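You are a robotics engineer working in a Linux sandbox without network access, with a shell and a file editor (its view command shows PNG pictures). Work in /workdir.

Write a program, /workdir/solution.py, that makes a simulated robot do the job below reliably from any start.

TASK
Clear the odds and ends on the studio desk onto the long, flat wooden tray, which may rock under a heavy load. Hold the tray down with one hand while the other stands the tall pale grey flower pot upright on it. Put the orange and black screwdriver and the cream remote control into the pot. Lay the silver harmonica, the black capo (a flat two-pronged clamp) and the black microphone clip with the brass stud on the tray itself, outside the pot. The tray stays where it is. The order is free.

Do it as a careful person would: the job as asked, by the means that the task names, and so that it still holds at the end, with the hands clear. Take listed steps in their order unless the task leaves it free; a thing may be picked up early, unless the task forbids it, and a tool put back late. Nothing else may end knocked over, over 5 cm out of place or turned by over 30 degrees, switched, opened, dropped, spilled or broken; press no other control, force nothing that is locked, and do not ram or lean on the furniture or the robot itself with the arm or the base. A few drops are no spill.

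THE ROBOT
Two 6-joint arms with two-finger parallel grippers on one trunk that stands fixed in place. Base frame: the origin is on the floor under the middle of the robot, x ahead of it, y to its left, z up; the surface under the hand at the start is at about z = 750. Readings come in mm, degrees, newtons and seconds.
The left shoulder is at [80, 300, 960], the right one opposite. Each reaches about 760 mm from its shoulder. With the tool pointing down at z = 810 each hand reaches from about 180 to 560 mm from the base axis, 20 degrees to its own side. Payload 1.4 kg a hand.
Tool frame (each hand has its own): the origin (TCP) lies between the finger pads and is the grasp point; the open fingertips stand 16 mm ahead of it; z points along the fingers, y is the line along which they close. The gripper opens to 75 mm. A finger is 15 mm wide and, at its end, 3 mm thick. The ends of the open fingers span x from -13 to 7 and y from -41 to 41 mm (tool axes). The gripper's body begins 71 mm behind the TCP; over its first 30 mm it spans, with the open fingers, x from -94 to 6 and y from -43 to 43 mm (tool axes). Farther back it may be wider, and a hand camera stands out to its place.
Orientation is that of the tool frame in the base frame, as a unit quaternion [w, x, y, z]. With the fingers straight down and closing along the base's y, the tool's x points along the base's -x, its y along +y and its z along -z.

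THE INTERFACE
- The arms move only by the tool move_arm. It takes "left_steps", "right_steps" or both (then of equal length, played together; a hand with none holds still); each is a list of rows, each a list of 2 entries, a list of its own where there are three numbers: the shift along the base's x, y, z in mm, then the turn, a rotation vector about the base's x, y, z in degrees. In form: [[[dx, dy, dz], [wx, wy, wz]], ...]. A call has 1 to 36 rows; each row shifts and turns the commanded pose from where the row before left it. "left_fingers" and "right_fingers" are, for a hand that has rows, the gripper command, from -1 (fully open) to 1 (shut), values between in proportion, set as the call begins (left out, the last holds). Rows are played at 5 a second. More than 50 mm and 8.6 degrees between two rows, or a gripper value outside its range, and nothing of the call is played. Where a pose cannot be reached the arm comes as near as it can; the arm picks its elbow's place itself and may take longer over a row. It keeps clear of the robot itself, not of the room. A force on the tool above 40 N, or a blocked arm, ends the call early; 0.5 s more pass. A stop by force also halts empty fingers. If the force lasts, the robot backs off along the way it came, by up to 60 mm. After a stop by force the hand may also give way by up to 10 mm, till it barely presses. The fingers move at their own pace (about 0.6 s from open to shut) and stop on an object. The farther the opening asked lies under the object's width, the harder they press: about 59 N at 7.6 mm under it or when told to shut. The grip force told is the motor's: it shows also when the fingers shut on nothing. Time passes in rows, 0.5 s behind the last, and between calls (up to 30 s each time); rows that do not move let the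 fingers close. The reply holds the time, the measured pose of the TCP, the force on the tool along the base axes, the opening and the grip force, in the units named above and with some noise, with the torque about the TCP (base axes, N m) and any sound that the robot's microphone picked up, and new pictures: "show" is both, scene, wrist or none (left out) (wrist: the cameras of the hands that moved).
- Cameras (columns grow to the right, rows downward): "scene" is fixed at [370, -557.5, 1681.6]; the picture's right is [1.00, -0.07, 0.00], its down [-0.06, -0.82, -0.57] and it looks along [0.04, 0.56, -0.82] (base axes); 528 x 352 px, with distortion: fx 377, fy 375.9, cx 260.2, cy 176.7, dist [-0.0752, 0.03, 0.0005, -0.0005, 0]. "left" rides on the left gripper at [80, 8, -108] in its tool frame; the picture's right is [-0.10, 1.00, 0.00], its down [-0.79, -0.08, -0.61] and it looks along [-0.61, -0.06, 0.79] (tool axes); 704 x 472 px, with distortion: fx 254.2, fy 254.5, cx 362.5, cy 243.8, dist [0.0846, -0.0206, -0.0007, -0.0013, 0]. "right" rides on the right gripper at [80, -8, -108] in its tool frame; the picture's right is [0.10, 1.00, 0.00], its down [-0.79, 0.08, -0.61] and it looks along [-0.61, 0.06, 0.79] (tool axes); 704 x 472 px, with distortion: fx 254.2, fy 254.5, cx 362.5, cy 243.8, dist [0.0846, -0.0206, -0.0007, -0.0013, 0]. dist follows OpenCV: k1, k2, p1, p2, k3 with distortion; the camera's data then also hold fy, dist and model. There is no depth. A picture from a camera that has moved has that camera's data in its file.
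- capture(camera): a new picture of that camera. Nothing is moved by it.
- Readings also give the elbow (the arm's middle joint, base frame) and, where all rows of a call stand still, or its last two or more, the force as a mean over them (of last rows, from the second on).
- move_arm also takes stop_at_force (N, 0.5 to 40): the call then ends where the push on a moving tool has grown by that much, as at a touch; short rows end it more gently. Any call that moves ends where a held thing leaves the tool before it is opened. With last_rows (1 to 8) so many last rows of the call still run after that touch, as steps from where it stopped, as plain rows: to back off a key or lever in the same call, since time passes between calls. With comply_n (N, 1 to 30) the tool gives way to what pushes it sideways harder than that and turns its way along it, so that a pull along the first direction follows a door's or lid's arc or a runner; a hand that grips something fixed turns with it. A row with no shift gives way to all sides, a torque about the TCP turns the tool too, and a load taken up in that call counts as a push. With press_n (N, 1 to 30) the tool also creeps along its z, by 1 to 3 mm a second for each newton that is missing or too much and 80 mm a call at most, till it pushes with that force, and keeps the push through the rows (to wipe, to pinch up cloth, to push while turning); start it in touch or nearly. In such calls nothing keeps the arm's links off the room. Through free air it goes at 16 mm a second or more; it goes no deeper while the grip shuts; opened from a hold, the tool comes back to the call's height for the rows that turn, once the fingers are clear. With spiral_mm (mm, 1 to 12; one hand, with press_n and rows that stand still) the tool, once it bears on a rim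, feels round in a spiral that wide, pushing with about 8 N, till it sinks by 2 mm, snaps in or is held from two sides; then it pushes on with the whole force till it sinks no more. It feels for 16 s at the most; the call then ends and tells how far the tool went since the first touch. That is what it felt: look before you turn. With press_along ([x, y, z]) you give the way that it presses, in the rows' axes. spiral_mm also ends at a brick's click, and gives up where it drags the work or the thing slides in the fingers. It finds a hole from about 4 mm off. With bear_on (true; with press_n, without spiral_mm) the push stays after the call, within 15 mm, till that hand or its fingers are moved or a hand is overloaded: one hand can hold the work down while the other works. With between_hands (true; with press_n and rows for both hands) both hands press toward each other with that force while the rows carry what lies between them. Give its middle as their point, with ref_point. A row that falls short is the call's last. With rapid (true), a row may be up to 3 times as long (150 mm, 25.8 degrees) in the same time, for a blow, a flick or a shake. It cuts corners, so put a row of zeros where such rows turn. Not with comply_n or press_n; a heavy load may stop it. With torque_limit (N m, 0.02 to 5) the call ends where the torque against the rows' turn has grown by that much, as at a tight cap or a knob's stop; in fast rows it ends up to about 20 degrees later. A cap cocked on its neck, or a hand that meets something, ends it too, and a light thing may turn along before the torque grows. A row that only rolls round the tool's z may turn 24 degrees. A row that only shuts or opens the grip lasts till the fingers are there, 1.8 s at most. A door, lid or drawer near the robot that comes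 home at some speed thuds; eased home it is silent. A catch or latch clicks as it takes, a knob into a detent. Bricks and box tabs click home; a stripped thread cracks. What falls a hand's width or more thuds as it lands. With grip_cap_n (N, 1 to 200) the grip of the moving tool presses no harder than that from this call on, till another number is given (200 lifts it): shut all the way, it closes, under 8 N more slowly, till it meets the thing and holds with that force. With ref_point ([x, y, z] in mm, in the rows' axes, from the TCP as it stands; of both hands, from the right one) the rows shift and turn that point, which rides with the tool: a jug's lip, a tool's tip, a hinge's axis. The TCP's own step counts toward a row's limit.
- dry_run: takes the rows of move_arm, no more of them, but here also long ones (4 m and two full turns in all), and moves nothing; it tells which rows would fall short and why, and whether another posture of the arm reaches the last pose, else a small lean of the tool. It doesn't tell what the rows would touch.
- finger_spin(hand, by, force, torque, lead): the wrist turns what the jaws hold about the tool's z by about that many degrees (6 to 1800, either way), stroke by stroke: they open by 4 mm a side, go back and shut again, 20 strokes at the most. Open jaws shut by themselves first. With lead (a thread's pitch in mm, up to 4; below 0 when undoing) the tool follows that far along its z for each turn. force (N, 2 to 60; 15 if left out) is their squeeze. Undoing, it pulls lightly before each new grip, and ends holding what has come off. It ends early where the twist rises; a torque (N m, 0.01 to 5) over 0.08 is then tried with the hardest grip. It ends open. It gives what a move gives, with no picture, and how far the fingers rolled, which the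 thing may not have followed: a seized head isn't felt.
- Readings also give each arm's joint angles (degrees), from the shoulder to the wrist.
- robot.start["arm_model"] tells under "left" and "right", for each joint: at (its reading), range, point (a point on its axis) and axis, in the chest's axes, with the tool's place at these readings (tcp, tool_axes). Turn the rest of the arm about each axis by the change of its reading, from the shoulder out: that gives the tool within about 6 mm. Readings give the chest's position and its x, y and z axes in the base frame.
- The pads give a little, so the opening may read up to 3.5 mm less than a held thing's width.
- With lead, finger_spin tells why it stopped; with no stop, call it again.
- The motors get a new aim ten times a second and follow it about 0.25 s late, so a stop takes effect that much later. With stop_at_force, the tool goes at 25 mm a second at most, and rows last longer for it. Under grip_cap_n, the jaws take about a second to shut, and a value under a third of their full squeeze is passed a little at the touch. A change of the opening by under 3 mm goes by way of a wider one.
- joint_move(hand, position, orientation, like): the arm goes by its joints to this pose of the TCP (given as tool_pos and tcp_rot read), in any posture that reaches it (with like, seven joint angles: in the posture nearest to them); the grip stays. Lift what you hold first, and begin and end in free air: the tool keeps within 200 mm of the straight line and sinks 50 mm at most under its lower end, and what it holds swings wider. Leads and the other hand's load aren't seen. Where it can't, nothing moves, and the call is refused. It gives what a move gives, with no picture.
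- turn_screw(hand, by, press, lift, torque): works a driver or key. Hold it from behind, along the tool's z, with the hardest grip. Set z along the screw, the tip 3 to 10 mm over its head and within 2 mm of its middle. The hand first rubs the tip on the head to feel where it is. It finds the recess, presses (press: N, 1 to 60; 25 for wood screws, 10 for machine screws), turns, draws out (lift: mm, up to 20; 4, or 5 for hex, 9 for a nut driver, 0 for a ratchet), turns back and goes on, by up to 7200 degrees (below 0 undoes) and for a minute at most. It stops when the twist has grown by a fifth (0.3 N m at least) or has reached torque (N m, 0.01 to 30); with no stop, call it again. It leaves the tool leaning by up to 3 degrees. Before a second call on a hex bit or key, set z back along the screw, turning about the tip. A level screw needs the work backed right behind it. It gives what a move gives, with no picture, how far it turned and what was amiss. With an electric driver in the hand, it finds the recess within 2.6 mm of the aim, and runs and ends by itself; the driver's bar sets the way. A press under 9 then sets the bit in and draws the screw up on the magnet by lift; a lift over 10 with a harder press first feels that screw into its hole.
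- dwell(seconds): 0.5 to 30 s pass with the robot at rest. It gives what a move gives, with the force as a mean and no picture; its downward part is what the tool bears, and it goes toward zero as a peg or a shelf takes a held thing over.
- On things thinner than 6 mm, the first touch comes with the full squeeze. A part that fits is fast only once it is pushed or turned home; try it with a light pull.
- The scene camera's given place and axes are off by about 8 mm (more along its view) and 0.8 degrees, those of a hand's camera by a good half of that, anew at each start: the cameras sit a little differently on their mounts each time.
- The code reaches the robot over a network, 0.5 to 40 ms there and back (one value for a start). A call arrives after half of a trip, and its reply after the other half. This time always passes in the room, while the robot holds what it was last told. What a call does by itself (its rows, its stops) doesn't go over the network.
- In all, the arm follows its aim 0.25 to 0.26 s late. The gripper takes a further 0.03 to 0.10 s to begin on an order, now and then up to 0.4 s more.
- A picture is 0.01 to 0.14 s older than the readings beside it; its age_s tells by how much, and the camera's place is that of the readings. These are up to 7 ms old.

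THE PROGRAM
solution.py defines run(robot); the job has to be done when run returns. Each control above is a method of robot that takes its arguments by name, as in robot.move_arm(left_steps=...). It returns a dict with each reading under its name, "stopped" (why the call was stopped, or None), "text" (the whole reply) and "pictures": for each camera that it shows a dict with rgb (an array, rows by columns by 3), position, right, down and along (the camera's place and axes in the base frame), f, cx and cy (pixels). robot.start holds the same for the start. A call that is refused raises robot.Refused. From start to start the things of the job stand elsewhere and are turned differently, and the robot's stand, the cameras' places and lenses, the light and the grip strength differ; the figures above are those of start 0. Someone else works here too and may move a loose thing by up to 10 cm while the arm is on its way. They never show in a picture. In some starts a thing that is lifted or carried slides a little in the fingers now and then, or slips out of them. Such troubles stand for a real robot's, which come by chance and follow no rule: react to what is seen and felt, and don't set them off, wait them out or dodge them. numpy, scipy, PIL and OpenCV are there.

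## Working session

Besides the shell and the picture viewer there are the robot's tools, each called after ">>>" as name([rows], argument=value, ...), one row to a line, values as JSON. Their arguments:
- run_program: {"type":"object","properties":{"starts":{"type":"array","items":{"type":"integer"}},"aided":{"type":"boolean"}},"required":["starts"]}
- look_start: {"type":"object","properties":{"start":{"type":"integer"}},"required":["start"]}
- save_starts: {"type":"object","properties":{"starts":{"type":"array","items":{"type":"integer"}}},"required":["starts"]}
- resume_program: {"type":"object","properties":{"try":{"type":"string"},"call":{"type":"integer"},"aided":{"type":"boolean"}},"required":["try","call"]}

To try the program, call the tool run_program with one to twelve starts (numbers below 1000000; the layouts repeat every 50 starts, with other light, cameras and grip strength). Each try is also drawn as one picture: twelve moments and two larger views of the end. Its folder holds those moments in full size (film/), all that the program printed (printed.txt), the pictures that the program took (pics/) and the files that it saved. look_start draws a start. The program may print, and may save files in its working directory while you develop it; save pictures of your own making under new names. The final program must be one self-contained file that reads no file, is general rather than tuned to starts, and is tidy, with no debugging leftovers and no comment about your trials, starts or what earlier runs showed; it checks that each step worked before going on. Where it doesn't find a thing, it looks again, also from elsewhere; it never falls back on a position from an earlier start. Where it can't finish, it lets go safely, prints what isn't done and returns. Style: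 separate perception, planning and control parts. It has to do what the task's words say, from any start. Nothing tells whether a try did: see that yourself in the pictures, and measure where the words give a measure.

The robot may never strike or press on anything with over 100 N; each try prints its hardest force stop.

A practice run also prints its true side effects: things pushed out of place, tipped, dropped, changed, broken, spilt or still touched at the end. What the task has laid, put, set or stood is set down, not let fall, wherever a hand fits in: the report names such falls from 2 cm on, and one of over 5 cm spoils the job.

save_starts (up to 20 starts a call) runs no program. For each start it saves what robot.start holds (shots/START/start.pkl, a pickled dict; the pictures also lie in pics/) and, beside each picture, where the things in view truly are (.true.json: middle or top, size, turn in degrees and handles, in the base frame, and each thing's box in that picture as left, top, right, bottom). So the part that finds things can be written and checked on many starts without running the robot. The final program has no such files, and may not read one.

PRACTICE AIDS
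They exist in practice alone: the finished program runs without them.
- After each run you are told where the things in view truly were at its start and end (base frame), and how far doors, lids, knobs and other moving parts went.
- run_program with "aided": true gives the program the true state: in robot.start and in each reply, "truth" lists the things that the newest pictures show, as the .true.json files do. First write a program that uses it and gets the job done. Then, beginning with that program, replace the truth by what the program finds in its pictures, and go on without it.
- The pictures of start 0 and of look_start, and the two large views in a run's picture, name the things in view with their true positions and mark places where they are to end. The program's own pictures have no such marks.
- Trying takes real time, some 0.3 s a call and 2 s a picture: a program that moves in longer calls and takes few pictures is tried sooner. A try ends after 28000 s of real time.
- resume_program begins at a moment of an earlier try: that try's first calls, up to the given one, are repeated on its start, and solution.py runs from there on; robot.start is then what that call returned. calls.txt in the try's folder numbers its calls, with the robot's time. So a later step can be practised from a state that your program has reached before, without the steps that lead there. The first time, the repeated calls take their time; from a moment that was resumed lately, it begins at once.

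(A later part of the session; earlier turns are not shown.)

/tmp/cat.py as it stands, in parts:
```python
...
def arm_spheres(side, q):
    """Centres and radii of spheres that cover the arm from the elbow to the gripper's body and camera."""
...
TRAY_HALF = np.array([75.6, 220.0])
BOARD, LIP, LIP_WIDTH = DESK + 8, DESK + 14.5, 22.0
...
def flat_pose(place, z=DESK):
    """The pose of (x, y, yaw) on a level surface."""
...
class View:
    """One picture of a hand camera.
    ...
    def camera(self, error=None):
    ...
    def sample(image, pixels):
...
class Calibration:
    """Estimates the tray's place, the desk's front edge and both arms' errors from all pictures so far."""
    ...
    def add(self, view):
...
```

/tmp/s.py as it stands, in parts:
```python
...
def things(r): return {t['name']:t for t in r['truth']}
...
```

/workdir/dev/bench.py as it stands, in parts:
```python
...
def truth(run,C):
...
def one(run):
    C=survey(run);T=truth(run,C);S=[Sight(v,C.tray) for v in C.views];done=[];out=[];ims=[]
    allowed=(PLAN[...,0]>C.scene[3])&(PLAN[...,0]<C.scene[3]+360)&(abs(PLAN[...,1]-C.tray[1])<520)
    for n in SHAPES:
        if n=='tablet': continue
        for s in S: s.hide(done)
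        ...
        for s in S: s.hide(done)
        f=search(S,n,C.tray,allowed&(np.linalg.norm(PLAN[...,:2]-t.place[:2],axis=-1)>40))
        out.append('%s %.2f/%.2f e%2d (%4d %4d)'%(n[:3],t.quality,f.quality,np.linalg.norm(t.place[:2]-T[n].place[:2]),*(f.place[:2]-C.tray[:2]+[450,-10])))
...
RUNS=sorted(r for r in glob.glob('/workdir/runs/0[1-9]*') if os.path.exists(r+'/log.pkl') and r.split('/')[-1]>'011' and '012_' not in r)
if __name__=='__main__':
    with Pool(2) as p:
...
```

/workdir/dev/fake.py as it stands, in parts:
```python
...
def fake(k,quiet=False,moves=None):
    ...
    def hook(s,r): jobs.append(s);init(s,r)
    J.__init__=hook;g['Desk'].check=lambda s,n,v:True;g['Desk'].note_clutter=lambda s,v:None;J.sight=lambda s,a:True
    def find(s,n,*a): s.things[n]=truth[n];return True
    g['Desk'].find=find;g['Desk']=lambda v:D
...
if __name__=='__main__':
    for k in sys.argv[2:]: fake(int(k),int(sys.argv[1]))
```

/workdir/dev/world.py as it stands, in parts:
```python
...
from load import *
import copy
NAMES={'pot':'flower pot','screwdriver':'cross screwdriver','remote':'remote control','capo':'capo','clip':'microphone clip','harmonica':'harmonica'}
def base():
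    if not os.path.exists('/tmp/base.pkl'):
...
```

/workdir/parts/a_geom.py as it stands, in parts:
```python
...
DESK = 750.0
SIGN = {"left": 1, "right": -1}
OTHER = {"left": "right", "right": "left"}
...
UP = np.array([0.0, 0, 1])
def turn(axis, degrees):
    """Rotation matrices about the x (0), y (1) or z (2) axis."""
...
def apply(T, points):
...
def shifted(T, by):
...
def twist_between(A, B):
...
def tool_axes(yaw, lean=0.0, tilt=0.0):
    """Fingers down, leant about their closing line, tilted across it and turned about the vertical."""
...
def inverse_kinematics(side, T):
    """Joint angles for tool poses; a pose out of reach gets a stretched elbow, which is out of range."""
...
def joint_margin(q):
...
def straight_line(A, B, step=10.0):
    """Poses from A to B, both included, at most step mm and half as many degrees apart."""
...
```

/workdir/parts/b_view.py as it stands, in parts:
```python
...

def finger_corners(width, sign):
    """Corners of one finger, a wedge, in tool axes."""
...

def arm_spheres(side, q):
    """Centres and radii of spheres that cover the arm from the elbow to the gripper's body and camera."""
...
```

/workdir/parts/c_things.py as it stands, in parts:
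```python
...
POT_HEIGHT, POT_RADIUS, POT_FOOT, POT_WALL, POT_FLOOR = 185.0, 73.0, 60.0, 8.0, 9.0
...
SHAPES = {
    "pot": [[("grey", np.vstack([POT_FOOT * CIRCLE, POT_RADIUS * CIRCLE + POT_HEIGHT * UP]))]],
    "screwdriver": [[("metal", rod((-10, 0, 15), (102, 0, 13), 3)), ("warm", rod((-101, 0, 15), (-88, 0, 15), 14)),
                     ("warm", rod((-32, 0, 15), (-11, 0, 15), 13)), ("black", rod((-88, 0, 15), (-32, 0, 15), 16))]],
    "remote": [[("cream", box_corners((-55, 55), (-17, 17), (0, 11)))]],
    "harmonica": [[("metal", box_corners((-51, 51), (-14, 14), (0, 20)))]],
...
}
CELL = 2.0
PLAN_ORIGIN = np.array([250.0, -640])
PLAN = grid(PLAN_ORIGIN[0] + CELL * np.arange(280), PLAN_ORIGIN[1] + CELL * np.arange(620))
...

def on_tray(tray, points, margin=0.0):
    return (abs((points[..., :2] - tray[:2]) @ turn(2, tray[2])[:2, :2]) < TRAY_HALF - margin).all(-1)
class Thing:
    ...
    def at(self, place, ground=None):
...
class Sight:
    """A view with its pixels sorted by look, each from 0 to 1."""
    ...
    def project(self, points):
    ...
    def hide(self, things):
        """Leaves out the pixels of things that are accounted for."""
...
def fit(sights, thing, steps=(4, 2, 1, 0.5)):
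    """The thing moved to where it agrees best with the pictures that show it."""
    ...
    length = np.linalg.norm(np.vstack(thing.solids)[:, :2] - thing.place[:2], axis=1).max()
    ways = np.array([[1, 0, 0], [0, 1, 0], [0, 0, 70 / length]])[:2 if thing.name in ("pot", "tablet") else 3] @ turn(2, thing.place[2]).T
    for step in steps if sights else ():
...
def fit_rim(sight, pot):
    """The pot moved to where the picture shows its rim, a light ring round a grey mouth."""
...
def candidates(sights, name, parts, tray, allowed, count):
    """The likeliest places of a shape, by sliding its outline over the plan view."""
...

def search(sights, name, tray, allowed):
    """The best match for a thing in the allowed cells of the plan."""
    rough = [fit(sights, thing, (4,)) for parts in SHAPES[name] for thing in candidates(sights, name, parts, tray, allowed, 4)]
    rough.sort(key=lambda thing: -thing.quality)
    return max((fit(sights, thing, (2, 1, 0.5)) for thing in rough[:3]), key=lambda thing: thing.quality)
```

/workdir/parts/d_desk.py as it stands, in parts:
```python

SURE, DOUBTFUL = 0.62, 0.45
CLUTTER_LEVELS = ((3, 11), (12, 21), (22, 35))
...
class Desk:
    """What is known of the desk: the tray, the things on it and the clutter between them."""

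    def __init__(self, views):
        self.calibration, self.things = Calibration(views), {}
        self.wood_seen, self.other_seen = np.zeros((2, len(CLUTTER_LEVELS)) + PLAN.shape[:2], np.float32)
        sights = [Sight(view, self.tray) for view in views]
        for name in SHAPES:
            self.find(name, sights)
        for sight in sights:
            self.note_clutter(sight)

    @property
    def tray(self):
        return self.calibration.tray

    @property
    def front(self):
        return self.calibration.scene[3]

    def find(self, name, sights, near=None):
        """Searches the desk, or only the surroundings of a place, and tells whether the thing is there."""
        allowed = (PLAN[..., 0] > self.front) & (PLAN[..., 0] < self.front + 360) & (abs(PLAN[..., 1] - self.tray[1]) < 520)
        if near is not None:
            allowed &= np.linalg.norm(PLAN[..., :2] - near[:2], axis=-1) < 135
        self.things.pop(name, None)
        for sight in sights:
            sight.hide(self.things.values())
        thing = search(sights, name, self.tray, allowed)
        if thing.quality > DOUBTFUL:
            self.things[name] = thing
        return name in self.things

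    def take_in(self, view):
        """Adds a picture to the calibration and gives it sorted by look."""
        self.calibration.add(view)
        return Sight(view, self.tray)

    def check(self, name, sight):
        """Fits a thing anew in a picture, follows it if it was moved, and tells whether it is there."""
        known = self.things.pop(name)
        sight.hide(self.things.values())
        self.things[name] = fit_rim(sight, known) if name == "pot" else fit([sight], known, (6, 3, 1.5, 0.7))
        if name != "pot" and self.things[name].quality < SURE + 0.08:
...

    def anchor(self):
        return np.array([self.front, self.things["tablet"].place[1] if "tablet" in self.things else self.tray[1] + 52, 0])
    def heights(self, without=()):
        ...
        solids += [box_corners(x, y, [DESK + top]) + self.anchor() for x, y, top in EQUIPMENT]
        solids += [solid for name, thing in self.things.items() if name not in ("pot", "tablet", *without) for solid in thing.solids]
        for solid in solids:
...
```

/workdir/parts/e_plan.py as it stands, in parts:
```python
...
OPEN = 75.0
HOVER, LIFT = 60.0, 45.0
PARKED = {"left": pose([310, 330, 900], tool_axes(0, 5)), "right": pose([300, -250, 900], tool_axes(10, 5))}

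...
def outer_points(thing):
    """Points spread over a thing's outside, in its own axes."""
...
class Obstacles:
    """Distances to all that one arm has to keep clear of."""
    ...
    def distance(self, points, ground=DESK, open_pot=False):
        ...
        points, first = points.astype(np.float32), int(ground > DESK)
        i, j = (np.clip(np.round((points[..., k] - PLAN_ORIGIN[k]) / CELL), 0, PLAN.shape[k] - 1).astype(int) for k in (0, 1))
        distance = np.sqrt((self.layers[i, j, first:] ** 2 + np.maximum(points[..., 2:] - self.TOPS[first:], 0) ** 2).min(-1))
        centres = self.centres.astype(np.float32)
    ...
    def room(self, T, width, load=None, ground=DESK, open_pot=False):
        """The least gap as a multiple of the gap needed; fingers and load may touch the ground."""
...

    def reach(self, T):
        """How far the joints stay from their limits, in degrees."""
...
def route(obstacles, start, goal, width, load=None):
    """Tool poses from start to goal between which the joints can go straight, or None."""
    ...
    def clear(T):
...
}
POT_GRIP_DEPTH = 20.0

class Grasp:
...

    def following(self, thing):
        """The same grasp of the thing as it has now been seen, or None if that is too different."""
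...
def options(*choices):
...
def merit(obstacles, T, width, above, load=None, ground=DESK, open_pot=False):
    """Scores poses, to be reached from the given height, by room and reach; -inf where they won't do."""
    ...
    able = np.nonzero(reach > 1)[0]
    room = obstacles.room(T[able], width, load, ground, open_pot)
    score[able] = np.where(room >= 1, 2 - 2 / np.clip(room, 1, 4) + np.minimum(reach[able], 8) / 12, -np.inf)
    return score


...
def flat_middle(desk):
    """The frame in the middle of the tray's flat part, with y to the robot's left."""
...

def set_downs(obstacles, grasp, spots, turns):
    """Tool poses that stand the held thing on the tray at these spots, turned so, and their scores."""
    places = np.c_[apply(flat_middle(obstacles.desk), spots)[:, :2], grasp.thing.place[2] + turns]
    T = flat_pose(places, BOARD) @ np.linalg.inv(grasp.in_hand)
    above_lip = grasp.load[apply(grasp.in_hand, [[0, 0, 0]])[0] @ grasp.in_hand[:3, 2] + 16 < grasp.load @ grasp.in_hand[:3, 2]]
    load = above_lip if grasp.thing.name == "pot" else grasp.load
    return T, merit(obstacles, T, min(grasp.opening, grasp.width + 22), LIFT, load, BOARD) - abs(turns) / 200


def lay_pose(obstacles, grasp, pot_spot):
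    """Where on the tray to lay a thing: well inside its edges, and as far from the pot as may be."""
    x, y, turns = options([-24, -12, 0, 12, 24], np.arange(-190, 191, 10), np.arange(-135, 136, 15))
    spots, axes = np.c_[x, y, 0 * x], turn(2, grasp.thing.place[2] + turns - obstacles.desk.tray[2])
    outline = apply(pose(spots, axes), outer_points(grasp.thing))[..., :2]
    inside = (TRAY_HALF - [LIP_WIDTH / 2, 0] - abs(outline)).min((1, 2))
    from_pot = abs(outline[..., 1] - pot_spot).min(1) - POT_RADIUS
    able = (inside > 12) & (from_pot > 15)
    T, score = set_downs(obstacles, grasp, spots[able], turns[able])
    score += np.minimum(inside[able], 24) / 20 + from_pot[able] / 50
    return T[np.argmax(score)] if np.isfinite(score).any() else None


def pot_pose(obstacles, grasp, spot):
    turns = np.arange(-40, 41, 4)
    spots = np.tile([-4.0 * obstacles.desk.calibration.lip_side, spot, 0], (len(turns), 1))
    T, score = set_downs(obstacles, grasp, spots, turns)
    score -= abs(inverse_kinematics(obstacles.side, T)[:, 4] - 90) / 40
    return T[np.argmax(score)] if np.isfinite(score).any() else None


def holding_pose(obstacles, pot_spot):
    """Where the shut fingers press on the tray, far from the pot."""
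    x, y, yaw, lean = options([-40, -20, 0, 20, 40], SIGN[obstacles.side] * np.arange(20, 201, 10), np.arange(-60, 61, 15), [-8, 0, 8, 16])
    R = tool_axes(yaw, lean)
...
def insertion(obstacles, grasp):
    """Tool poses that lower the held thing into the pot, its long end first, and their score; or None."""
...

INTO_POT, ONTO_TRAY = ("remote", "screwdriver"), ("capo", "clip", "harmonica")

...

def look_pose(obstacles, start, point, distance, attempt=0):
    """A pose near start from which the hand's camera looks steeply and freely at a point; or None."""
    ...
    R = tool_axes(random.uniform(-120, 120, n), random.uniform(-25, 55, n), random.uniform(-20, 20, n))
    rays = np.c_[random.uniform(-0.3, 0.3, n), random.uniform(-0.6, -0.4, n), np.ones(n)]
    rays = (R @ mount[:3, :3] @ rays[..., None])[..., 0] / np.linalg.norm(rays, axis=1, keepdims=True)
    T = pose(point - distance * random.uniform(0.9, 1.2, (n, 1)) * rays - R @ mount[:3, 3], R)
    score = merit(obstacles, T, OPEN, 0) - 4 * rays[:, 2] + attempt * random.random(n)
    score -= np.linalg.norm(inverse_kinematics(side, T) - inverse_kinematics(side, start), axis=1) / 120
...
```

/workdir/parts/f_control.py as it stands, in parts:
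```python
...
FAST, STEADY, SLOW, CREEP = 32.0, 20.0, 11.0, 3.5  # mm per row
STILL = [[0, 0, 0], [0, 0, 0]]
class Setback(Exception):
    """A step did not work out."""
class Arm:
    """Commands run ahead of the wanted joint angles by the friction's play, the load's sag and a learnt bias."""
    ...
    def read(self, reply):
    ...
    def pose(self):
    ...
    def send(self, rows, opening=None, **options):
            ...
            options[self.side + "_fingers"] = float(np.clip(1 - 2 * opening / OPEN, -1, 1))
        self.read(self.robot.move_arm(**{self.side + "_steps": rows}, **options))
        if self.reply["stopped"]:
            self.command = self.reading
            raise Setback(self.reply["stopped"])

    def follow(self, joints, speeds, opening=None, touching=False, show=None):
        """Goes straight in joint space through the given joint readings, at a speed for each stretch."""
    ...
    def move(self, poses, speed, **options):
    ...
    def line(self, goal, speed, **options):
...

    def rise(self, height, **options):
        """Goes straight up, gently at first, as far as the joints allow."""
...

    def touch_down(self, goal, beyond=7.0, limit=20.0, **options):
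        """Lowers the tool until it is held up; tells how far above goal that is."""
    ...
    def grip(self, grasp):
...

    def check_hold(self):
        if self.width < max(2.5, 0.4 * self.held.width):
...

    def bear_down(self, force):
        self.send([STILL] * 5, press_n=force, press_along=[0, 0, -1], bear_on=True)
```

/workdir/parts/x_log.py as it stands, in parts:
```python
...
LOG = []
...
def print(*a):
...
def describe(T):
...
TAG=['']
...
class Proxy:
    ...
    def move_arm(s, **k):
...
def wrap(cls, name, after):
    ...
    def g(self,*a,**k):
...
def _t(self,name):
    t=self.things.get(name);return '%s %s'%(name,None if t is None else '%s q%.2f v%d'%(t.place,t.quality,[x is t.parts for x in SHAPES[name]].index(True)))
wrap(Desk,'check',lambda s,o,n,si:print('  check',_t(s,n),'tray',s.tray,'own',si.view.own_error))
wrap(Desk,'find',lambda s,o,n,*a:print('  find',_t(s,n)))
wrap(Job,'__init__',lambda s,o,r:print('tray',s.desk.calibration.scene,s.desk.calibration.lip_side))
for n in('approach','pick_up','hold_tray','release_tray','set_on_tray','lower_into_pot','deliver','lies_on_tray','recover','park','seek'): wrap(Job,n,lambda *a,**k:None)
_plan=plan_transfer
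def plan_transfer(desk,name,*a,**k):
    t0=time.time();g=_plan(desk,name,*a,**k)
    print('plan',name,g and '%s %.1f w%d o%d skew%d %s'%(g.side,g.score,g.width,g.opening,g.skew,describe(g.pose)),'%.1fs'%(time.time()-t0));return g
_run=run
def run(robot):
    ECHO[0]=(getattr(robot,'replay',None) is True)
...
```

View /workdir/pics/v.png

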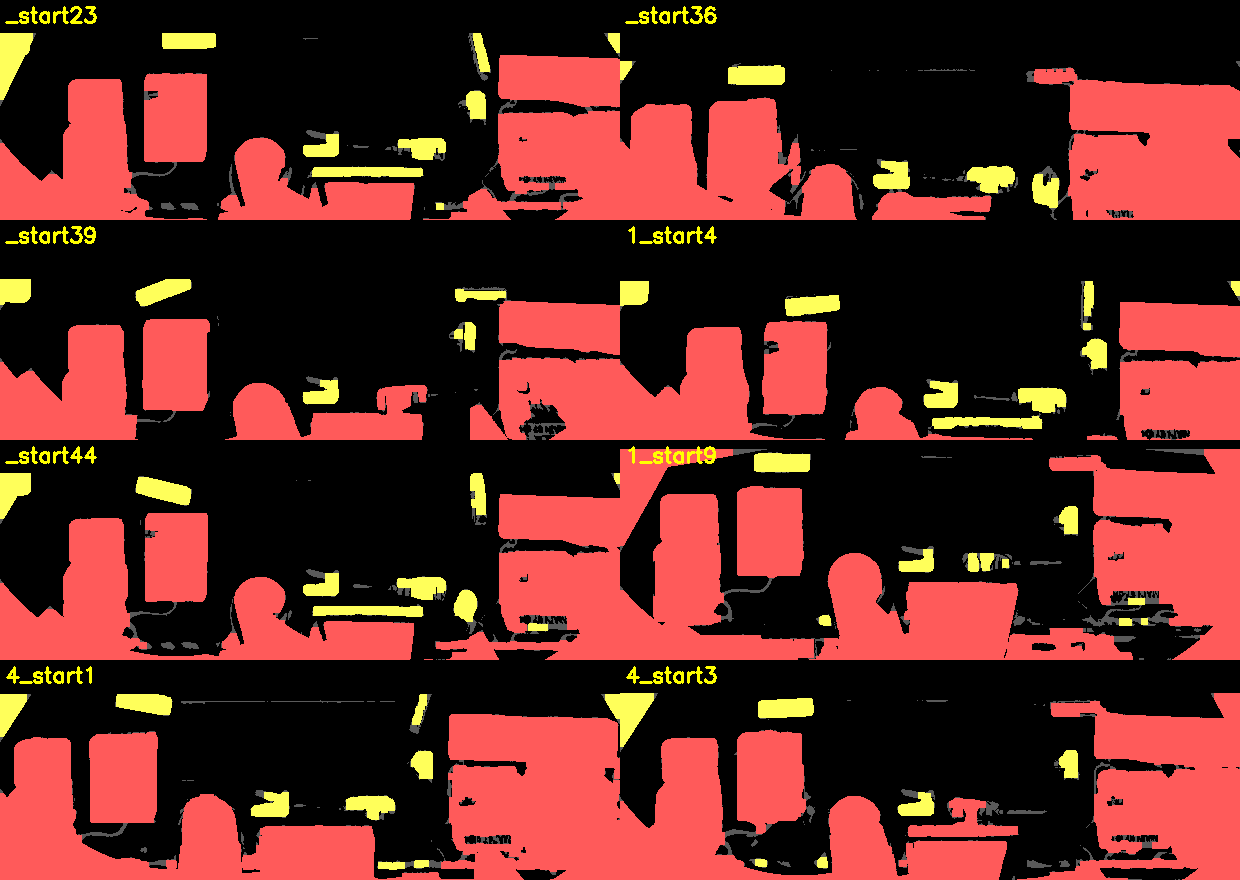

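```bash
cd /workdir && python - <<'E'
s=open('parts/d_desk.py').read()
a=s.index('    def __init__(self, views):');b=s.index('    def anchor(self):')
s=s[:a]+'''    def __init__(self, views):
        self.calibration, self.things = Calibration(views), {}
        self.wood_seen, self.other_seen = np.zeros((2, len(CLUTTER_LEVELS)) + PLAN.shape[:2], np.float32)
        sights = [self.sight(view) for view in views]
        for name in SHAPES:
            self.find(name, sights)
        for sight in sights:
            self.note_clutter(sight)

    @property
    def tray(self):
        return self.calibration.tray

    @property
    def front(self):
        return self.calibration.scene[3]

    @staticmethod
    def behind_cells(sight, image):
        """What an image shows through each cell of the plan, at each of the clutter's levels."""
        rays, image = sight.camera[:3, 3] - PLAN - DESK * UP, image * sight.usable
        in_range = np.linalg.norm(rays, axis=-1) < np.minimum(3 * rays[..., 2], 480)
        return in_range * np.stack([View.sample(image, sight.project(PLAN + (DESK + level) * UP)) for level, _ in CLUTTER_LEVELS])

    def sight(self, view):
        """Sorts a picture by look; a cell is free at a height once some picture has shown wood through it."""
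        sight = Sight(view, self.tray)
        self.wood_seen = np.maximum(self.wood_seen, self.behind_cells(sight, sight.looks["wood"]))
        return sight

    def note_clutter(self, sight):
        sight.hide(self.things.values())
        self.other_seen = np.maximum(self.other_seen, self.behind_cells(sight, 1 - sight.looks["wood"]))

    def possible_cells(self, name):
        """Where a thing may be: on the desk, and a small one not where something much wider stands."""
        cells = (PLAN[..., 0] > self.front) & (PLAN[..., 0] < self.front + 400) & (abs(PLAN[..., 1] - self.tray[1]) < 560)
        disc = cv2.getStructuringElement(cv2.MORPH_ELLIPSE, (35, 35))
        covered = (self.wood_seen[0] < 0.6) & ~on_tray(self.tray, PLAN)
        return cells if name in UPRIGHT else cells & (cv2.morphologyEx(covered.astype(np.uint8), cv2.MORPH_OPEN, disc) == 0)

    def find(self, name, sights):
        """Fits a thing anew where it was, or else searches for it, and tells whether it is to be seen."""
        known, cells, found = self.things.pop(name, None), self.possible_cells(name), []
        for sight in sights:
            sight.hide(self.things.values())
        if known is not None:
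            found.append(fit_rim(sights[0], known) if name == "pot" else fit(sights, known, (6, 3, 1.5, 0.7)))
        if known is None or (name != "pot" and found[0].quality < SURE):
            found += search(sights, name, self.tray, cells)
        found = [thing for thing in found if thing.quality > PLAUSIBLE and cells[plan_cell(thing.place)]]
        if found:
            self.things[name] = max(found, key=lambda thing: thing.quality)
        return bool(found)

'''+s[b:]
s=s.replace("SURE, DOUBTFUL = 0.62, 0.45","SURE, PLAUSIBLE = 0.72, 0.52").replace('name not in ("pot", "tablet", *without)','name not in (*UPRIGHT, *without)')
open('parts/d_desk.py','w').write(s)

s=open('parts/c_things.py').read()
s=s.replace('CELL = 2.0\n','UPRIGHT = ("pot", "tablet")\nCELL = 2.0\n').replace('in ("pot", "tablet") else','in UPRIGHT else')
s=s.replace('''def on_tray(''','''def plan_cell(points):
    return tuple(np.clip(np.round((points[..., k] - PLAN_ORIGIN[k]) / CELL), 0, PLAN.shape[k] - 1).astype(int) for k in (0, 1))


def on_tray(''')
a=s.index('def search(')
s=s[:a]+'''def search(sights, name, tray, allowed):
    """The best matches for a thing in the allowed cells of the plan."""
    rough = [fit(sights, thing, (4,)) for parts in SHAPES[name] for thing in candidates(sights, name, parts, tray, allowed, 4)]
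    rough.sort(key=lambda thing: -thing.quality)
    return [fit(sights, thing, (2, 1, 0.5)) for thing in rough[:4]]
'''
open('parts/c_things.py','w').write(s)

s=open('parts/e_plan.py').read()
s=s.replace('''        i, j = (np.clip(np.round((points[..., k] - PLAN_ORIGIN[k]) / CELL), 0, PLAN.shape[k] - 1).astype(int) for k in (0, 1))
''','''        i, j = plan_cell(points)
''')
s=s.replace('''pose([300, -250, 900], tool_axes(10, 5))''','''pose([235, -300, 920], tool_axes(0, 5))''')
s=s.replace('''    room = obstacles.room(T[able], width, load, ground, open_pot)
    score[able]''','''    room = obstacles.room(T[able], width, load, ground, open_pot)
    if above:
        room[room >= 1] = np.minimum(room[room >= 1], 1.3 * obstacles.room(shifted(T[able[room >= 1]], above * UP), width, load, ground, open_pot))
    score[able]''')
a=s.index('def set_downs(');b=s.index('def holding_pose(')
s=s[:a]+'''def set_downs(obstacles, grasp, spots, turns):
    """Tool poses that stand the held thing on the tray at these spots, turned so, and their scores."""
    places = np.c_[apply(flat_middle(obstacles.desk), spots)[:, :2], grasp.thing.place[2] + turns]
    T = flat_pose(places, BOARD) @ np.linalg.inv(grasp.in_hand)
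    load = grasp.load
    if grasp.thing.name == "pot":  # its foot only just fits beside the lip
        load = load[outer_points(grasp.thing)[:, 2] > LIP - BOARD]
    return T, merit(obstacles, T, min(grasp.opening, grasp.width + 22), LIFT, load, BOARD) - abs(turns) / 200


def lay_pose(obstacles, grasp, pot_spot):
    """Where on the tray to lay a thing: well inside its edges, and as far from the pot as may be."""
    x, y, turns = options([-24, -12, 0, 12, 24], np.arange(-190, 191, 10), np.arange(-135, 136, 15))
    spots, axes = np.c_[x, y, 0 * x], turn(2, grasp.thing.place[2] + turns - obstacles.desk.tray[2])
    outline = apply(pose(spots, axes), outer_points(grasp.thing))[..., :2]
    inside = (TRAY_HALF - [LIP_WIDTH / 2, 0] - abs(outline)).min((1, 2))
    from_pot = abs(outline[..., 1] - pot_spot).min(1) - POT_RADIUS
    able = (inside > 12) & (from_pot > 15)
    T, score = set_downs(obstacles, grasp, spots[able], turns[able])
    score += np.minimum(inside[able], 24) / 20 + from_pot[able] / 50
    return T[np.argmax(score)] if np.isfinite(score).any() else None


def pot_pose(obstacles, grasp, spot):
    """Where to stand the pot; hanging by its rim, it has its foot swung towards the hand."""
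    turns = np.arange(-40, 41, 4)
    to_hand = turn(2, turns - obstacles.desk.tray[2]) @ ((grasp.pose - grasp.thing.pose)[:3, 3] * [1, 1, 0]) / POT_RADIUS
    T, score = set_downs(obstacles, grasp, [-4.0 * obstacles.desk.calibration.lip_side, spot, 0] - POT_SWING * to_hand, turns)
    score -= abs(inverse_kinematics(obstacles.side, T)[:, 4] - 90) / 40
    return T[np.argmax(score)] if np.isfinite(score).any() else None


'''+s[b:]
s=s.replace("POT_GRIP_DEPTH = 20.0","POT_GRIP_DEPTH, POT_SWING = 20.0, 11.0")
a=s.index('INTO_POT, ONTO_TRAY');b=s.index('def look_pose(')
s=s[:a]+'''ONTO_TRAY, INTO_POT = ("harmonica", "clip", "capo", "pot"), ("remote", "screwdriver")
POT_SPOTS = (-110.0, -140.0, -60.0)  # along the tray, from its middle


def delivery(obstacles, grasp, pot_spot):
    """Tool poses from above the place where the held thing belongs down to it, and their score; or None."""
    if grasp.thing.name in INTO_POT:
        return insertion(obstacles, grasp)
    T = (pot_pose if grasp.thing.name == "pot" else lay_pose)(obstacles, grasp, pot_spot)
    return None if T is None else (np.stack([shifted(T, LIFT * UP), T]), 0.0)


def plan_transfer(desk, name, pot_spot):
    """The best grasp of a thing that also lets the hand bring it to its place, with the tool's pose there; or None."""
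    thing, best, best_score = desk.things[name], None, -np.inf
    for side in SIGN:
        other_pose = holding_pose(Obstacles(desk, OTHER[side]), pot_spot) if name == "pot" else PARKED[OTHER[side]]
        if other_pose is None:
            continue
        around, rest, tried = Obstacles(desk, side, other_pose), Obstacles(desk, side, other_pose, [name]), []
        for grasp in (pot_grasps if name == "pot" else grasps)(around, thing):
            if len(tried) > 30 or best_score > grasp.score + 0.8 * (name in INTO_POT):
                break
            if all(abs(grasp.in_hand - other)[:3].max(0) @ [8, 4, 0, 0.05] > 1.5 for other in tried):
                tried.append(grasp.in_hand)
                way, score = delivery(rest, grasp, pot_spot) or (None, -np.inf)
                if grasp.score + score > best_score and route(rest, shifted(grasp.pose, LIFT * UP), way[0], grasp.width, grasp.load) is not None:
                    best, best_score = (grasp, way[-1]), grasp.score + score
    return best


def sequence(desk, names, pot_spot):
    """The longest order in which these things can be brought to the tray one after another."""
    best = []
    for name in names:
        plan = plan_transfer(desk, name, pot_spot) if len(best) < len(names) else None
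        if plan is not None:
            after = copy.copy(desk)
            after.things = {**desk.things, name: plan[0].released_at(plan[1], BOARD)}
            best = max(best, [name] + sequence(after, [n for n in names if n != name], pot_spot), key=len)
    return best


def schedule(desk, names, pot_spot):
    """An order for the things that go on the tray, and a spot for the pot, preferably the given one."""
    best = [], pot_spot
    for spot in dict.fromkeys((pot_spot,) + POT_SPOTS * ("pot" in names)):
        if len(best[0]) < len(names):
            best = max(best, (sequence(desk, names, spot), spot), key=lambda entry: len(entry[0]))
    return best


'''+s[b:]
s=s.replace('''    def following(self, thing):''','''    def released_at(self, T, ground):
        """The thing as it lies once the fingers have opened at this pose."""
        T = T @ self.in_hand
        return self.thing.at([T[0, 3], T[1, 3], np.degrees(np.arctan2(T[1, 0], T[0, 0]))], ground)

    def following(self, thing):''')
s=s.replace("random.uniform(-0.6, -0.4, n)","random.uniform(-0.55, -0.33, n)")
s=s.replace("np.linalg.norm(rays, axis=1, keepdims=True)\n    T = pose(point","np.linalg.norm(rays, axis=1, keepdims=True)\n    T = pose(point")
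s=s.replace("- 4 * rays[:, 2] + attempt","- steepness * rays[:, 2] + attempt").replace("def look_pose(obstacles, start, point, distance, attempt=0):","def look_pose(obstacles, start, point, distance, steepness, attempt):")
open('parts/e_plan.py','w').write(s)

s=open('parts/a_geom.py').read()
s="import copy\n\n"+s
a=s.index('def finger_corners');b=s.index('def arm_spheres');s=s[:a]+s[b:]
open('parts/a_geom.py','w').write(s)

s=open('parts/f_control.py').read()
s=s.replace('''        self.read(self.robot.move_arm(**{self.side + "_steps": rows}, **options))
''','''        try:
            self.read(self.robot.move_arm(**{self.side + "_steps": rows}, **options))
        except self.robot.Refused as refusal:
            raise Setback(str(refusal)) from refusal
''')
a=s.index('    def rise(');b=s.index('    def touch_down(')
s=s[:a]+'''    def rise(self, height, obstacles, **options):
        """Goes straight up, gently at first, as far as the joints and what is overhead allow."""
        poses = shifted(self.pose, np.linspace(0, height, 9)[:, None] * UP)
        joints, headroom = self.calibration.joints(self.side, poses), obstacles.headroom(poses)
        count = np.cumprod((joint_margin(joints) > -2) & (headroom > min(headroom[0] - 1, 0))).sum()
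        self.follow(joints[1:max(2, count)], [2 * CREEP] + [SLOW] * 7, **options)

'''+s[b:]
a=s.index('    def check_hold(');b=s.index('    def bear_down(')
s=s[:a]+'''    def holds(self):
        return self.held is not None and self.width > max(2.5, 0.4 * self.held.width)

    def check_hold(self):
        if not self.holds():
            raise Setback("the " + self.held.thing.name + " slipped out")

    def relax(self):
        """Takes the tension out of the arm once the load rests on something, so that the hand stays where it is."""
        if self.held is not None and self.held.thing.name == "pot":
            self.bias = self.free_bias
        self.held = None
        self.follow([self.q], [2 * CREEP], touching=True)

    def let_go(self, opening):
        self.held = None
        self.send([STILL] * 4, opening=opening)

'''+s[b:]
open('parts/f_control.py','w').write(s)

s=open('parts/e_plan.py').read()
s=s.replace('''    def reach(self, T):''','''    def headroom(self, T):
        """The least gap between the arm and the other arm or the microphone."""
        centres, radii = arm_spheres(self.side, inverse_kinematics(self.side, T))
        return (np.linalg.norm(centres[..., None, :] - self.centres, axis=-1) - self.radii - radii[:, None]).min((-1, -2))

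    def reach(self, T):''')
open('parts/e_plan.py','w').write(s)
E
cat > parts/g_task.py <<'E'


# =============================================================================
# The job
# =============================================================================

# Tool readings (place, yaw, lean) high above the desk from which the hand cameras see all of it.
SURVEY = {"left": [([370, 130, 950], -20, 0), ([460, 60, 990], -32, 22), ([500, 240, 940], -8, 14)],
          "right": [([370, -130, 950], 20, 0), ([460, -80, 990], 30, 22), ([470, -270, 990], 4, 22)]}
HOLDING_FORCE = 8.0
MAX_SETBACKS = 6  # for each thing


class Job:
    def __init__(self, robot):
        self.arms = {side: Arm(robot, side) for side in SIGN}
        self.done, self.setbacks, self.last_seen = set(), dict.fromkeys(ONTO_TRAY + INTO_POT, 0), {}
        self.pot_spot, self.holder, self.engaged = POT_SPOTS[0], None, set()
        views = [View(robot.start, side) for side in SIGN]
        for side, arm in self.arms.items():
            for place, yaw, lean in SURVEY[side]:
                way = straight_line(arm.reading, pose(place, tool_axes(yaw, lean)), 60)[1:]
                arm.follow(inverse_kinematics(side, way), [FAST] * len(way), show="wrist")
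                views.append(View(arm.reply, side))
        self.desk = Desk(views)
        for arm in self.arms.values():
            arm.calibration = self.desk.calibration

    # ---- getting about

    def obstacles(self, arm):
        return Obstacles(self.desk, arm.side, self.arms[OTHER[arm.side]].pose)

    def travel(self, arm, goal, opening=None, **options):
        held = arm.held
        way = route(self.obstacles(arm), arm.pose, goal, max(arm.width, opening or 0), held and held.load)
        if way is None:
            raise Setback("there is no free way for the " + arm.side + " arm")
        arm.move(way[1:], FAST if held is None else SLOW if held.thing.name == "pot" else STEADY, opening=opening, **options)

    def park(self, arm):
        if arm is not self.holder and np.linalg.norm(twist_between(arm.pose, PARKED[arm.side])) > 25:
            self.travel(arm, PARKED[arm.side])

    def withdraw(self, arm, **options):
        arm.rise(HOVER, self.obstacles(arm), **options)
        self.engaged.discard(arm)

    # ---- looking

    def sight(self, arm):
        """Takes in the picture of the arm's last move."""
        view = View(arm.reply, arm.side)
        self.desk.calibration.add(view)
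        return self.desk.sight(view)

    def look_at(self, point, distance, attempt, steepness=4):
        """A picture of a point by the nearest hand that can take one, or None."""
        for side in sorted(SIGN, key=lambda side: -SIGN[side] * point[1]):
            arm = self.arms[side]
            goal = look_pose(Obstacles(self.desk, side), arm.pose, point, distance, steepness, attempt)
            if goal is not None:
                self.park(self.arms[OTHER[side]])
                self.travel(arm, goal, OPEN, show="wrist")
                return self.sight(arm)
        return None

    def look_into_pot(self, attempt):
        sight = self.look_at(self.desk.things["pot"].pose[:3, 3], 350, attempt, 25)
        self.last_seen["pot"] = self.desk.things["pot"].place
        if sight and not self.desk.find("pot", [sight]):
            self.done.discard("pot")
        return sight

    def seek(self, name):
        """Looks over the desk for a thing, beginning where it was last seen."""
        first = self.last_seen.get(name, self.desk.tray)[:2]
        spots = [np.array([self.desk.front + x, self.desk.tray[1] + y]) for x in (80, 240) for y in (-360, -180, 0, 160, 320)]
        for attempt, spot in enumerate([first] + sorted(spots, key=lambda spot: np.linalg.norm(spot - first))):
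            sight = self.look_at(np.r_[spot, DESK + 80 * (name == "pot")], 330 if name == "pot" else 270, self.setbacks[name] + attempt % 2)
            if sight and self.desk.find(name, [sight]):
                return
        raise Setback("the " + name + " is nowhere to be seen")

    def lies_on_tray(self, name):
        thing = self.desk.things.get(name)
        return thing is not None and on_tray(self.desk.tray, thing.pose[:3, 3], 45 if name == "pot" else 22)

    # ---- handling

    def approach(self, name):
        """Brings a hand over a thing, and gives the grasp that fits the picture from there."""
        for _ in range(4):
            grasp, _ = plan_transfer(self.desk, name, self.pot_spot) or (None, None)
            if grasp is None:
                raise Setback("no hand can take the " + name + " to its place")
            arm, other = self.arms[grasp.side], self.arms[OTHER[grasp.side]]
            if name != "pot":
                self.park(other)
            elif self.holder is not other:
                self.release_tray()
                self.park(arm)
                self.hold_tray(other)
            self.travel(arm, shifted(grasp.pose, HOVER * UP), max(grasp.opening, 50), show="wrist")
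            sight, self.last_seen[name] = self.sight(arm), grasp.thing.place
            if not self.desk.find(name, [sight]):
                raise Setback("the " + name + " is no longer where it was")
            self.desk.note_clutter(sight)
            grasp, obstacles = grasp.following(self.desk.things[name]), self.obstacles(arm)
            if grasp and obstacles.reach(grasp.pose[None]) > -1 and obstacles.room(grasp.pose, grasp.opening, None, grasp.thing.ground, True) > 0.7:
                return arm, grasp
        raise Setback("the " + name + " does not keep still")

    def pick_up(self, arm, grasp):
        self.engaged.add(arm)
        if grasp.thing.name == "pot":
            arm.line(grasp.pose, SLOW, opening=grasp.opening, touching=True)
            above = arm.pose[2, 3] - grasp.pose[2, 3]
        else:
            above = arm.touch_down(grasp.pose, opening=grasp.opening)
        if above > 8:
            raise Setback("the fingers met something on the way down")
        arm.grip(grasp)
        del self.desk.things[grasp.thing.name]
        arm.rise(LIFT, self.obstacles(arm))
        arm.check_hold()

    def hold_tray(self, arm):
        goal = holding_pose(Obstacles(self.desk, arm.side), self.pot_spot)
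        self.travel(arm, shifted(goal, HOVER * UP), 0)
        self.holder = arm
        if abs(arm.touch_down(goal)) > 9:
            raise Setback("the holding hand is not on the tray")
        arm.bear_down(HOLDING_FORCE)

    def release_tray(self):
        if self.holder is not None:
            arm, self.holder = self.holder, None
            self.withdraw(arm)
            arm.rise(20, self.obstacles(arm))

    def set_down(self, arm, goal, ground):
        """Lowers the held thing until the surface bears it, lets go, and looks at it from above."""
        grasp = arm.held
        above = arm.touch_down(goal, limit=32)
        arm.check_hold()
        if above > 22:
            raise Setback("the " + grasp.thing.name + " is caught on something")
        thing = self.desk.things[grasp.thing.name] = grasp.released_at(arm.pose, ground)
        self.last_seen[thing.name] = thing.place
        arm.relax()
        arm.let_go(min(grasp.opening, grasp.width + (36 if thing.name == "pot" else 22)))
        self.withdraw(arm)
        arm.send([STILL] * 2, opening=max(arm.width, 56), show="wrist")
        self.desk.find(thing.name, [self.sight(arm)])

    def lower_into_pot(self, arm, way):
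        """Goes down in stages, since the thing may come to stand on what is in the pot already."""
        grasp, pot = arm.held, self.desk.things["pot"]
        for stage in np.array_split(way, max(2, len(way) // 3)):
            arm.move(stage, SLOW, touching=True)
            if np.linalg.norm((arm.pose - stage[-1])[:3, 3]) > 11:
                arm.follow([arm.q], [2 * CREEP], touching=True)
                break
        arm.check_hold()
        if apply(arm.pose, grasp.load)[:, 2].min() > pot.ground + POT_HEIGHT - 45:
            raise Setback("the " + grasp.thing.name + " is caught on the pot's rim")
        self.last_seen[grasp.thing.name] = pot.place
        arm.let_go(grasp.width + 16)
        self.withdraw(arm)

    def transfer(self, name):
        arm, grasp = self.approach(name)
        self.pick_up(arm, grasp)
        way, _ = delivery(self.obstacles(arm), grasp, self.pot_spot) or (None, None)
        if way is None:
            raise Setback("there is no room for the " + name)
        self.travel(arm, way[0])
        arm.check_hold()
        if name in INTO_POT:
            self.lower_into_pot(arm, way)
            self.look_into_pot(0)
        else:
            self.set_down(arm, way[-1], BOARD)
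            self.release_tray()
            if name not in self.desk.things:
                self.seek(name)
            if not self.lies_on_tray(name):
                raise Setback("the " + name + " is not on the tray")
        self.done.add(name)

    def free_hands(self):
        """After a setback: puts back what is still held, and lifts the hands clear."""
        for arm in list(self.engaged):
            grasp = arm.held
            if arm.holds():
                arm.rise(LIFT, self.obstacles(arm))
                self.travel(arm, shifted(grasp.pose, LIFT * UP))
                self.set_down(arm, grasp.pose, grasp.thing.ground)
                continue
            if grasp is not None:
                self.last_seen[grasp.thing.name] = grasp.released_at(arm.pose, DESK).place
            arm.relax()
            arm.let_go(max(arm.width + 10, 30))
            self.withdraw(arm)
        self.release_tray()

    # ---- the whole

    def pending(self):
        names = [name for name, count in self.setbacks.items() if name not in self.done and count < MAX_SETBACKS]
        return names if "pot" in self.done or "pot" in names else []

    def next_thing(self, names):
        """What is lost comes first, then what goes on the tray, in an order that leaves room for all."""
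        lost, for_tray = [name for name in names if name not in self.desk.things], [name for name in names if name in ONTO_TRAY]
        if lost or not for_tray:
            return (lost or names)[0]
        order, self.pot_spot = schedule(self.desk, for_tray, self.pot_spot)
        return (order or for_tray)[0]

    def recover(self):
        for _ in range(3):
            try:
                return self.free_hands()
            except Setback as setback:
                print("Setback:", setback)

    def work(self):
        while names := self.pending():
            name = self.next_thing(names)
            try:
                (self.transfer if name in self.desk.things else self.seek)(name)
            except Setback as setback:
                print("Setback:", setback)
                self.setbacks[name] += 1
                self.recover()
                if name in self.desk.things:
                    self.last_seen[name] = self.desk.things.pop(name).place
        for arm in self.arms.values():
            self.park(arm)


def run(robot):
    job = Job(robot)
    job.work()
    undone = [name for name in ONTO_TRAY + INTO_POT if name not in job.done]
    print("Not done: " + ", ".join(undone) if undone else "All is done.")
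E
python - <<'E'
s=open('/workdir/parts/x_log.py').read()
s=s.replace("""wrap(Desk,'check',lambda s,o,n,si:print('  check',_t(s,n),'tray',s.tray,'own',si.view.own_error))
wrap(Desk,'find',lambda s,o,n,*a:print('  find',_t(s,n)))""","""wrap(Desk,'find',lambda s,o,n,si:print('  find',_t(s,n),*(['pic',len(LOG)-1,'own',si[0].view.own_error] if len(si)==1 and si[0] is not True else [])))""")
s=s.replace("'set_on_tray','lower_into_pot','deliver','lies_on_tray','recover'","'set_down','lower_into_pot','transfer','look_into_pot','recover'")
a=s.index('_plan=plan_transfer');b=s.index('_run=run')
s=s[:a]+"""_plan=plan_transfer
def plan_transfer(desk,name,*a,**k):
    t0=time.time();p=_plan(desk,name,*a,**k);g=p and p[0]
    if TAG[0]=='approach' or not p: print('plan' if TAG[0] else ' (ahead)',name,a[0],g and '%s %.1f w%d o%d skew%d %s'%(g.side,g.score,g.width,g.opening,g.skew,describe(g.pose)),'%.1fs'%(time.time()-t0))
    return p
"""+s[b:]
open('/workdir/parts/x_log.py','w').write(s)
s=open('/workdir/dev/fake.py').read()
s=s.replace("g['Desk'].check=lambda s,n,v:True;","").replace("    def find(s,n,*a): s.things[n]=truth[n];return True","    def find(s,n,*a): s.things.setdefault(n,truth[n]);return True")
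s=s.replace("    for k in sys.argv[2:]: fake(int(k),int(sys.argv[1]))","""    import cv2;cv2.setNumThreads(1)
    from multiprocessing import Pool
    with Pool(2) as p: p.map(job,sys.argv[2:],1)""").replace("if __name__","def job(k): fake(int(k),int(sys.argv[1]))\nif __name__")
open('/workdir/dev/fake.py','w').write(s)
s=open('/workdir/dev/bench.py').read()
s=s.replace("S=[Sight(v,C.tray) for v in C.views];","D=Desk.__new__(Desk);D.calibration=C;D.wood_seen=0;S=[D.sight(v) for v in C.views];")
s=s.replace("f=search(S,n,C.tray,allowed&(np.linalg.norm(PLAN[...,:2]-t.place[:2],axis=-1)>40))","allowed=D.possible_cells(n);t.quality*=allowed[plan_cell(t.place)];f=max(search(S,n,C.tray,allowed&(np.linalg.norm(PLAN[...,:2]-t.place[:2],axis=-1)>40)),key=lambda f:f.quality*allowed[plan_cell(f.place)]);f.quality*=allowed[plan_cell(f.place)]")
open('/workdir/dev/bench.py','w').write(s)
E
dev/build.sh; cd dev; export OMP_NUM_THREADS=1 OPENBLAS_NUM_THREADS=1; python bench.py; python fake.py 1 39 25 36 2
```

```text
1588 solution.py
011s23 pot 0.77/0.51 e 3 ( 480 -325) scr 0.71/0.39 e 3 ( 584   35) rem 0.76/0.37 e 1 ( 640   48) har 0.67/0.61 e 4 ( 590  -54) cli 0.78/0.43 e 1 ( 533  333) cap 0.87/0.51 e 0 ( 550  323)
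011s36 pot 0.70/0.54 e 4 ( 473 -296) scr 0.68/0.44 e 4 ( 662  270) rem 0.82/0.47 e 3 ( 558 -243) har 0.76/0.54 e 2 ( 605  255) cli 0.68/0.37 e 5 ( 576  -29) cap 0.74/0.42 e 2 ( 531  318)
011s39 pot 0.78/0.52 e 1 ( 504 -298) scr 0.63/0.44 e 3 ( 502  333) rem 0.81/0.12 e 1 ( 601  145) har 0.74/0.60 e 3 ( 610  -35) cli 0.80/0.46 e 1 ( 592  -18) cap 0.87/0.54 e 0 ( 575  357)
011s4  pot 0.68/0.52 e 3 ( 439 -325) scr 0.67/0.35 e 4 ( 361 -531) rem 0.80/0.37 e 1 ( 402  244) har 0.73/0.69 e 1 ( 574  -34) cli 0.71/0.42 e 3 ( 573  -26) cap 0.84/0.50 e 0 ( 446 -486)
011s44 pot 0.76/0.47 e 1 ( 488 -309) scr 0.77/0.50 e 2 ( 653  275) rem 0.87/0.40 e 1 ( 411  266) har 0.80/0.61 e 1 ( 584  -55) cli 0.75/0.43 e 3 ( 526  331) cap 0.88/0.50 e 1 ( 541  322)
011s9  pot 0.77/0.55 e 2 ( 484 -315) scr 0.79/0.42 e 3 ( 724 -260) rem 0.89/0.62 e 1 ( 385  264) har 0.80/0.55 e 3 ( 607  322) cli 0.84/0.44 e 0 ( 566  -35) cap 0.86/0.54 e 0 ( 623  311)
013s5  pot 0.79/0.49 e 1 ( 469 -337) scr 0.76/0.33 e 5 ( 431  237) rem 0.88/0.58 e 1 ( 390  271) har 0.78/0.55 e 3 ( 567  320) cli 0.82/0.45 e 0 ( 525  333) cap 0.85/0.52 e 1 ( 618  308)
014s1  pot 0.72/0.50 e 6 ( 476 -323) scr 0.69/0.33 e 5 ( 552  248) rem 0.75/0.50 e 1 ( 593  212) har 0.70/0.60 e 1 ( 580  -50) cli 0.78/0.32 e 2 ( 571  -61) cap 0.60/0.52 e 4 ( 447 -482)
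014s3  pot 0.76/0.53 e 0 ( 473 -334) scr 0.68/0.35 e 5 ( 520  233) rem 0.89/0.45 e 1 ( 389  268) har 0.77/0.59 e 2 ( 575  -38) cli 0.78/0.44 e 1 ( 567  -39) cap 0.80/0.53 e 2 ( 619  310)
014s4  pot 0.69/0.51 e 4 ( 438 -325) scr 0.67/0.33 e 4 ( 578   24) rem 0.79/0.37 e 1 ( 402  244) har 0.73/0.68 e 1 ( 574  -34) cli 0.71/0.42 e 3 ( 574  -24) cap 0.85/0.51 e 0 ( 446 -483)
014s9  pot 0.77/0.54 e 2 ( 484 -321) scr 0.79/0.46 e 3 ( 729 -262) rem 0.89/0.62 e 1 ( 385  265) har 0.79/0.55 e 5 ( 607  322) cli 0.84/0.43 e 0 ( 572  -36) cap 0.86/0.53 e 0 ( 622  311)Traceback (most recent call last):
  File "<stdin>", line 190, in <module>
ValueError: substring not found
multiprocessing.pool.RemoteTraceback: 
"""
Traceback (most recent call last):
  File "/workdir/dev/fake.py", line 41, in job
    def job(k): fake(int(k),int(sys.argv[1]))
                ~~~~^^^^^^^^^^^^^^^^^^^^^^^^^
  File "/workdir/dev/fake.py", line 38, in fake
    t0=time.time();g['run'](R)
                   ~~~~~~~~^^^
  File "/workdir/solution.py", line 1581, in run
    try: _run(Proxy(robot))
         ~~~~^^^^^^^^^^^^^^
  File "/workdir/solution.py", line 1526, in run
    job.work()
    ~~~~~~~~^^
  File "/workdir/solution.py", line 1511, in work
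    name = self.next_thing(names)
  File "/workdir/solution.py", line 1499, in next_thing
    order, self.pot_spot = schedule(self.desk, for_tray, self.pot_spot)
                           ~~~~~~~~^^^^^^^^^^^^^^^^^^^^^^^^^^^^^^^^^^^^
  File "/workdir/solution.py", line 1139, in schedule
    best = max(best, (sequence(desk, names, spot), spot), key=lambda entry: len(entry[0]))
                      ~~~~~~~~^^^^^^^^^^^^^^^^^^^
  File "/workdir/solution.py", line 1128, in sequence
    after = copy.copy(desk)
            ^^^^
NameError: name 'copy' is not defined. Did you forget to import 'copy'?
"""

The above exception was the direct cause of the following exception:

Traceback (most recent call last):
  File "/workdir/dev/fake.py", line 45, in <module>
    with Pool(2) as p: p.map(job,sys.argv[2:],1)
                       ~~~~~^^^^^^^^^^^^^^^^^^^^
NameError: name 'copy' is not defined
```

```bash
cd /workdir && grep -n "^def \|^import" parts/a_geom.py | tail -22; grep -n "def rise\|def relax\|Refused" parts/f_control.py; grep -n headroom parts/e_plan.py
```

```text
1:import cv2
2:import numpy as np
21:def turn(axis, degrees):
32:def from_rotvec(degrees):
37:def to_rotvec(R):
41:def pose(position, R=np.eye(3)):
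48:def apply(T, points):
52:def shifted(T, by):
56:def nudged(T, twist):
61:def twist_between(A, B):
65:def tool_axes(yaw, lean=0.0, tilt=0.0):
70:def inverse_kinematics(side, T):
87:def joint_margin(q):
91:def arm_chain(side, q):
110:def forward_kinematics(side, q):
114:def straight_line(A, B, step=10.0):
84:    def rise(self, height, **options):
```

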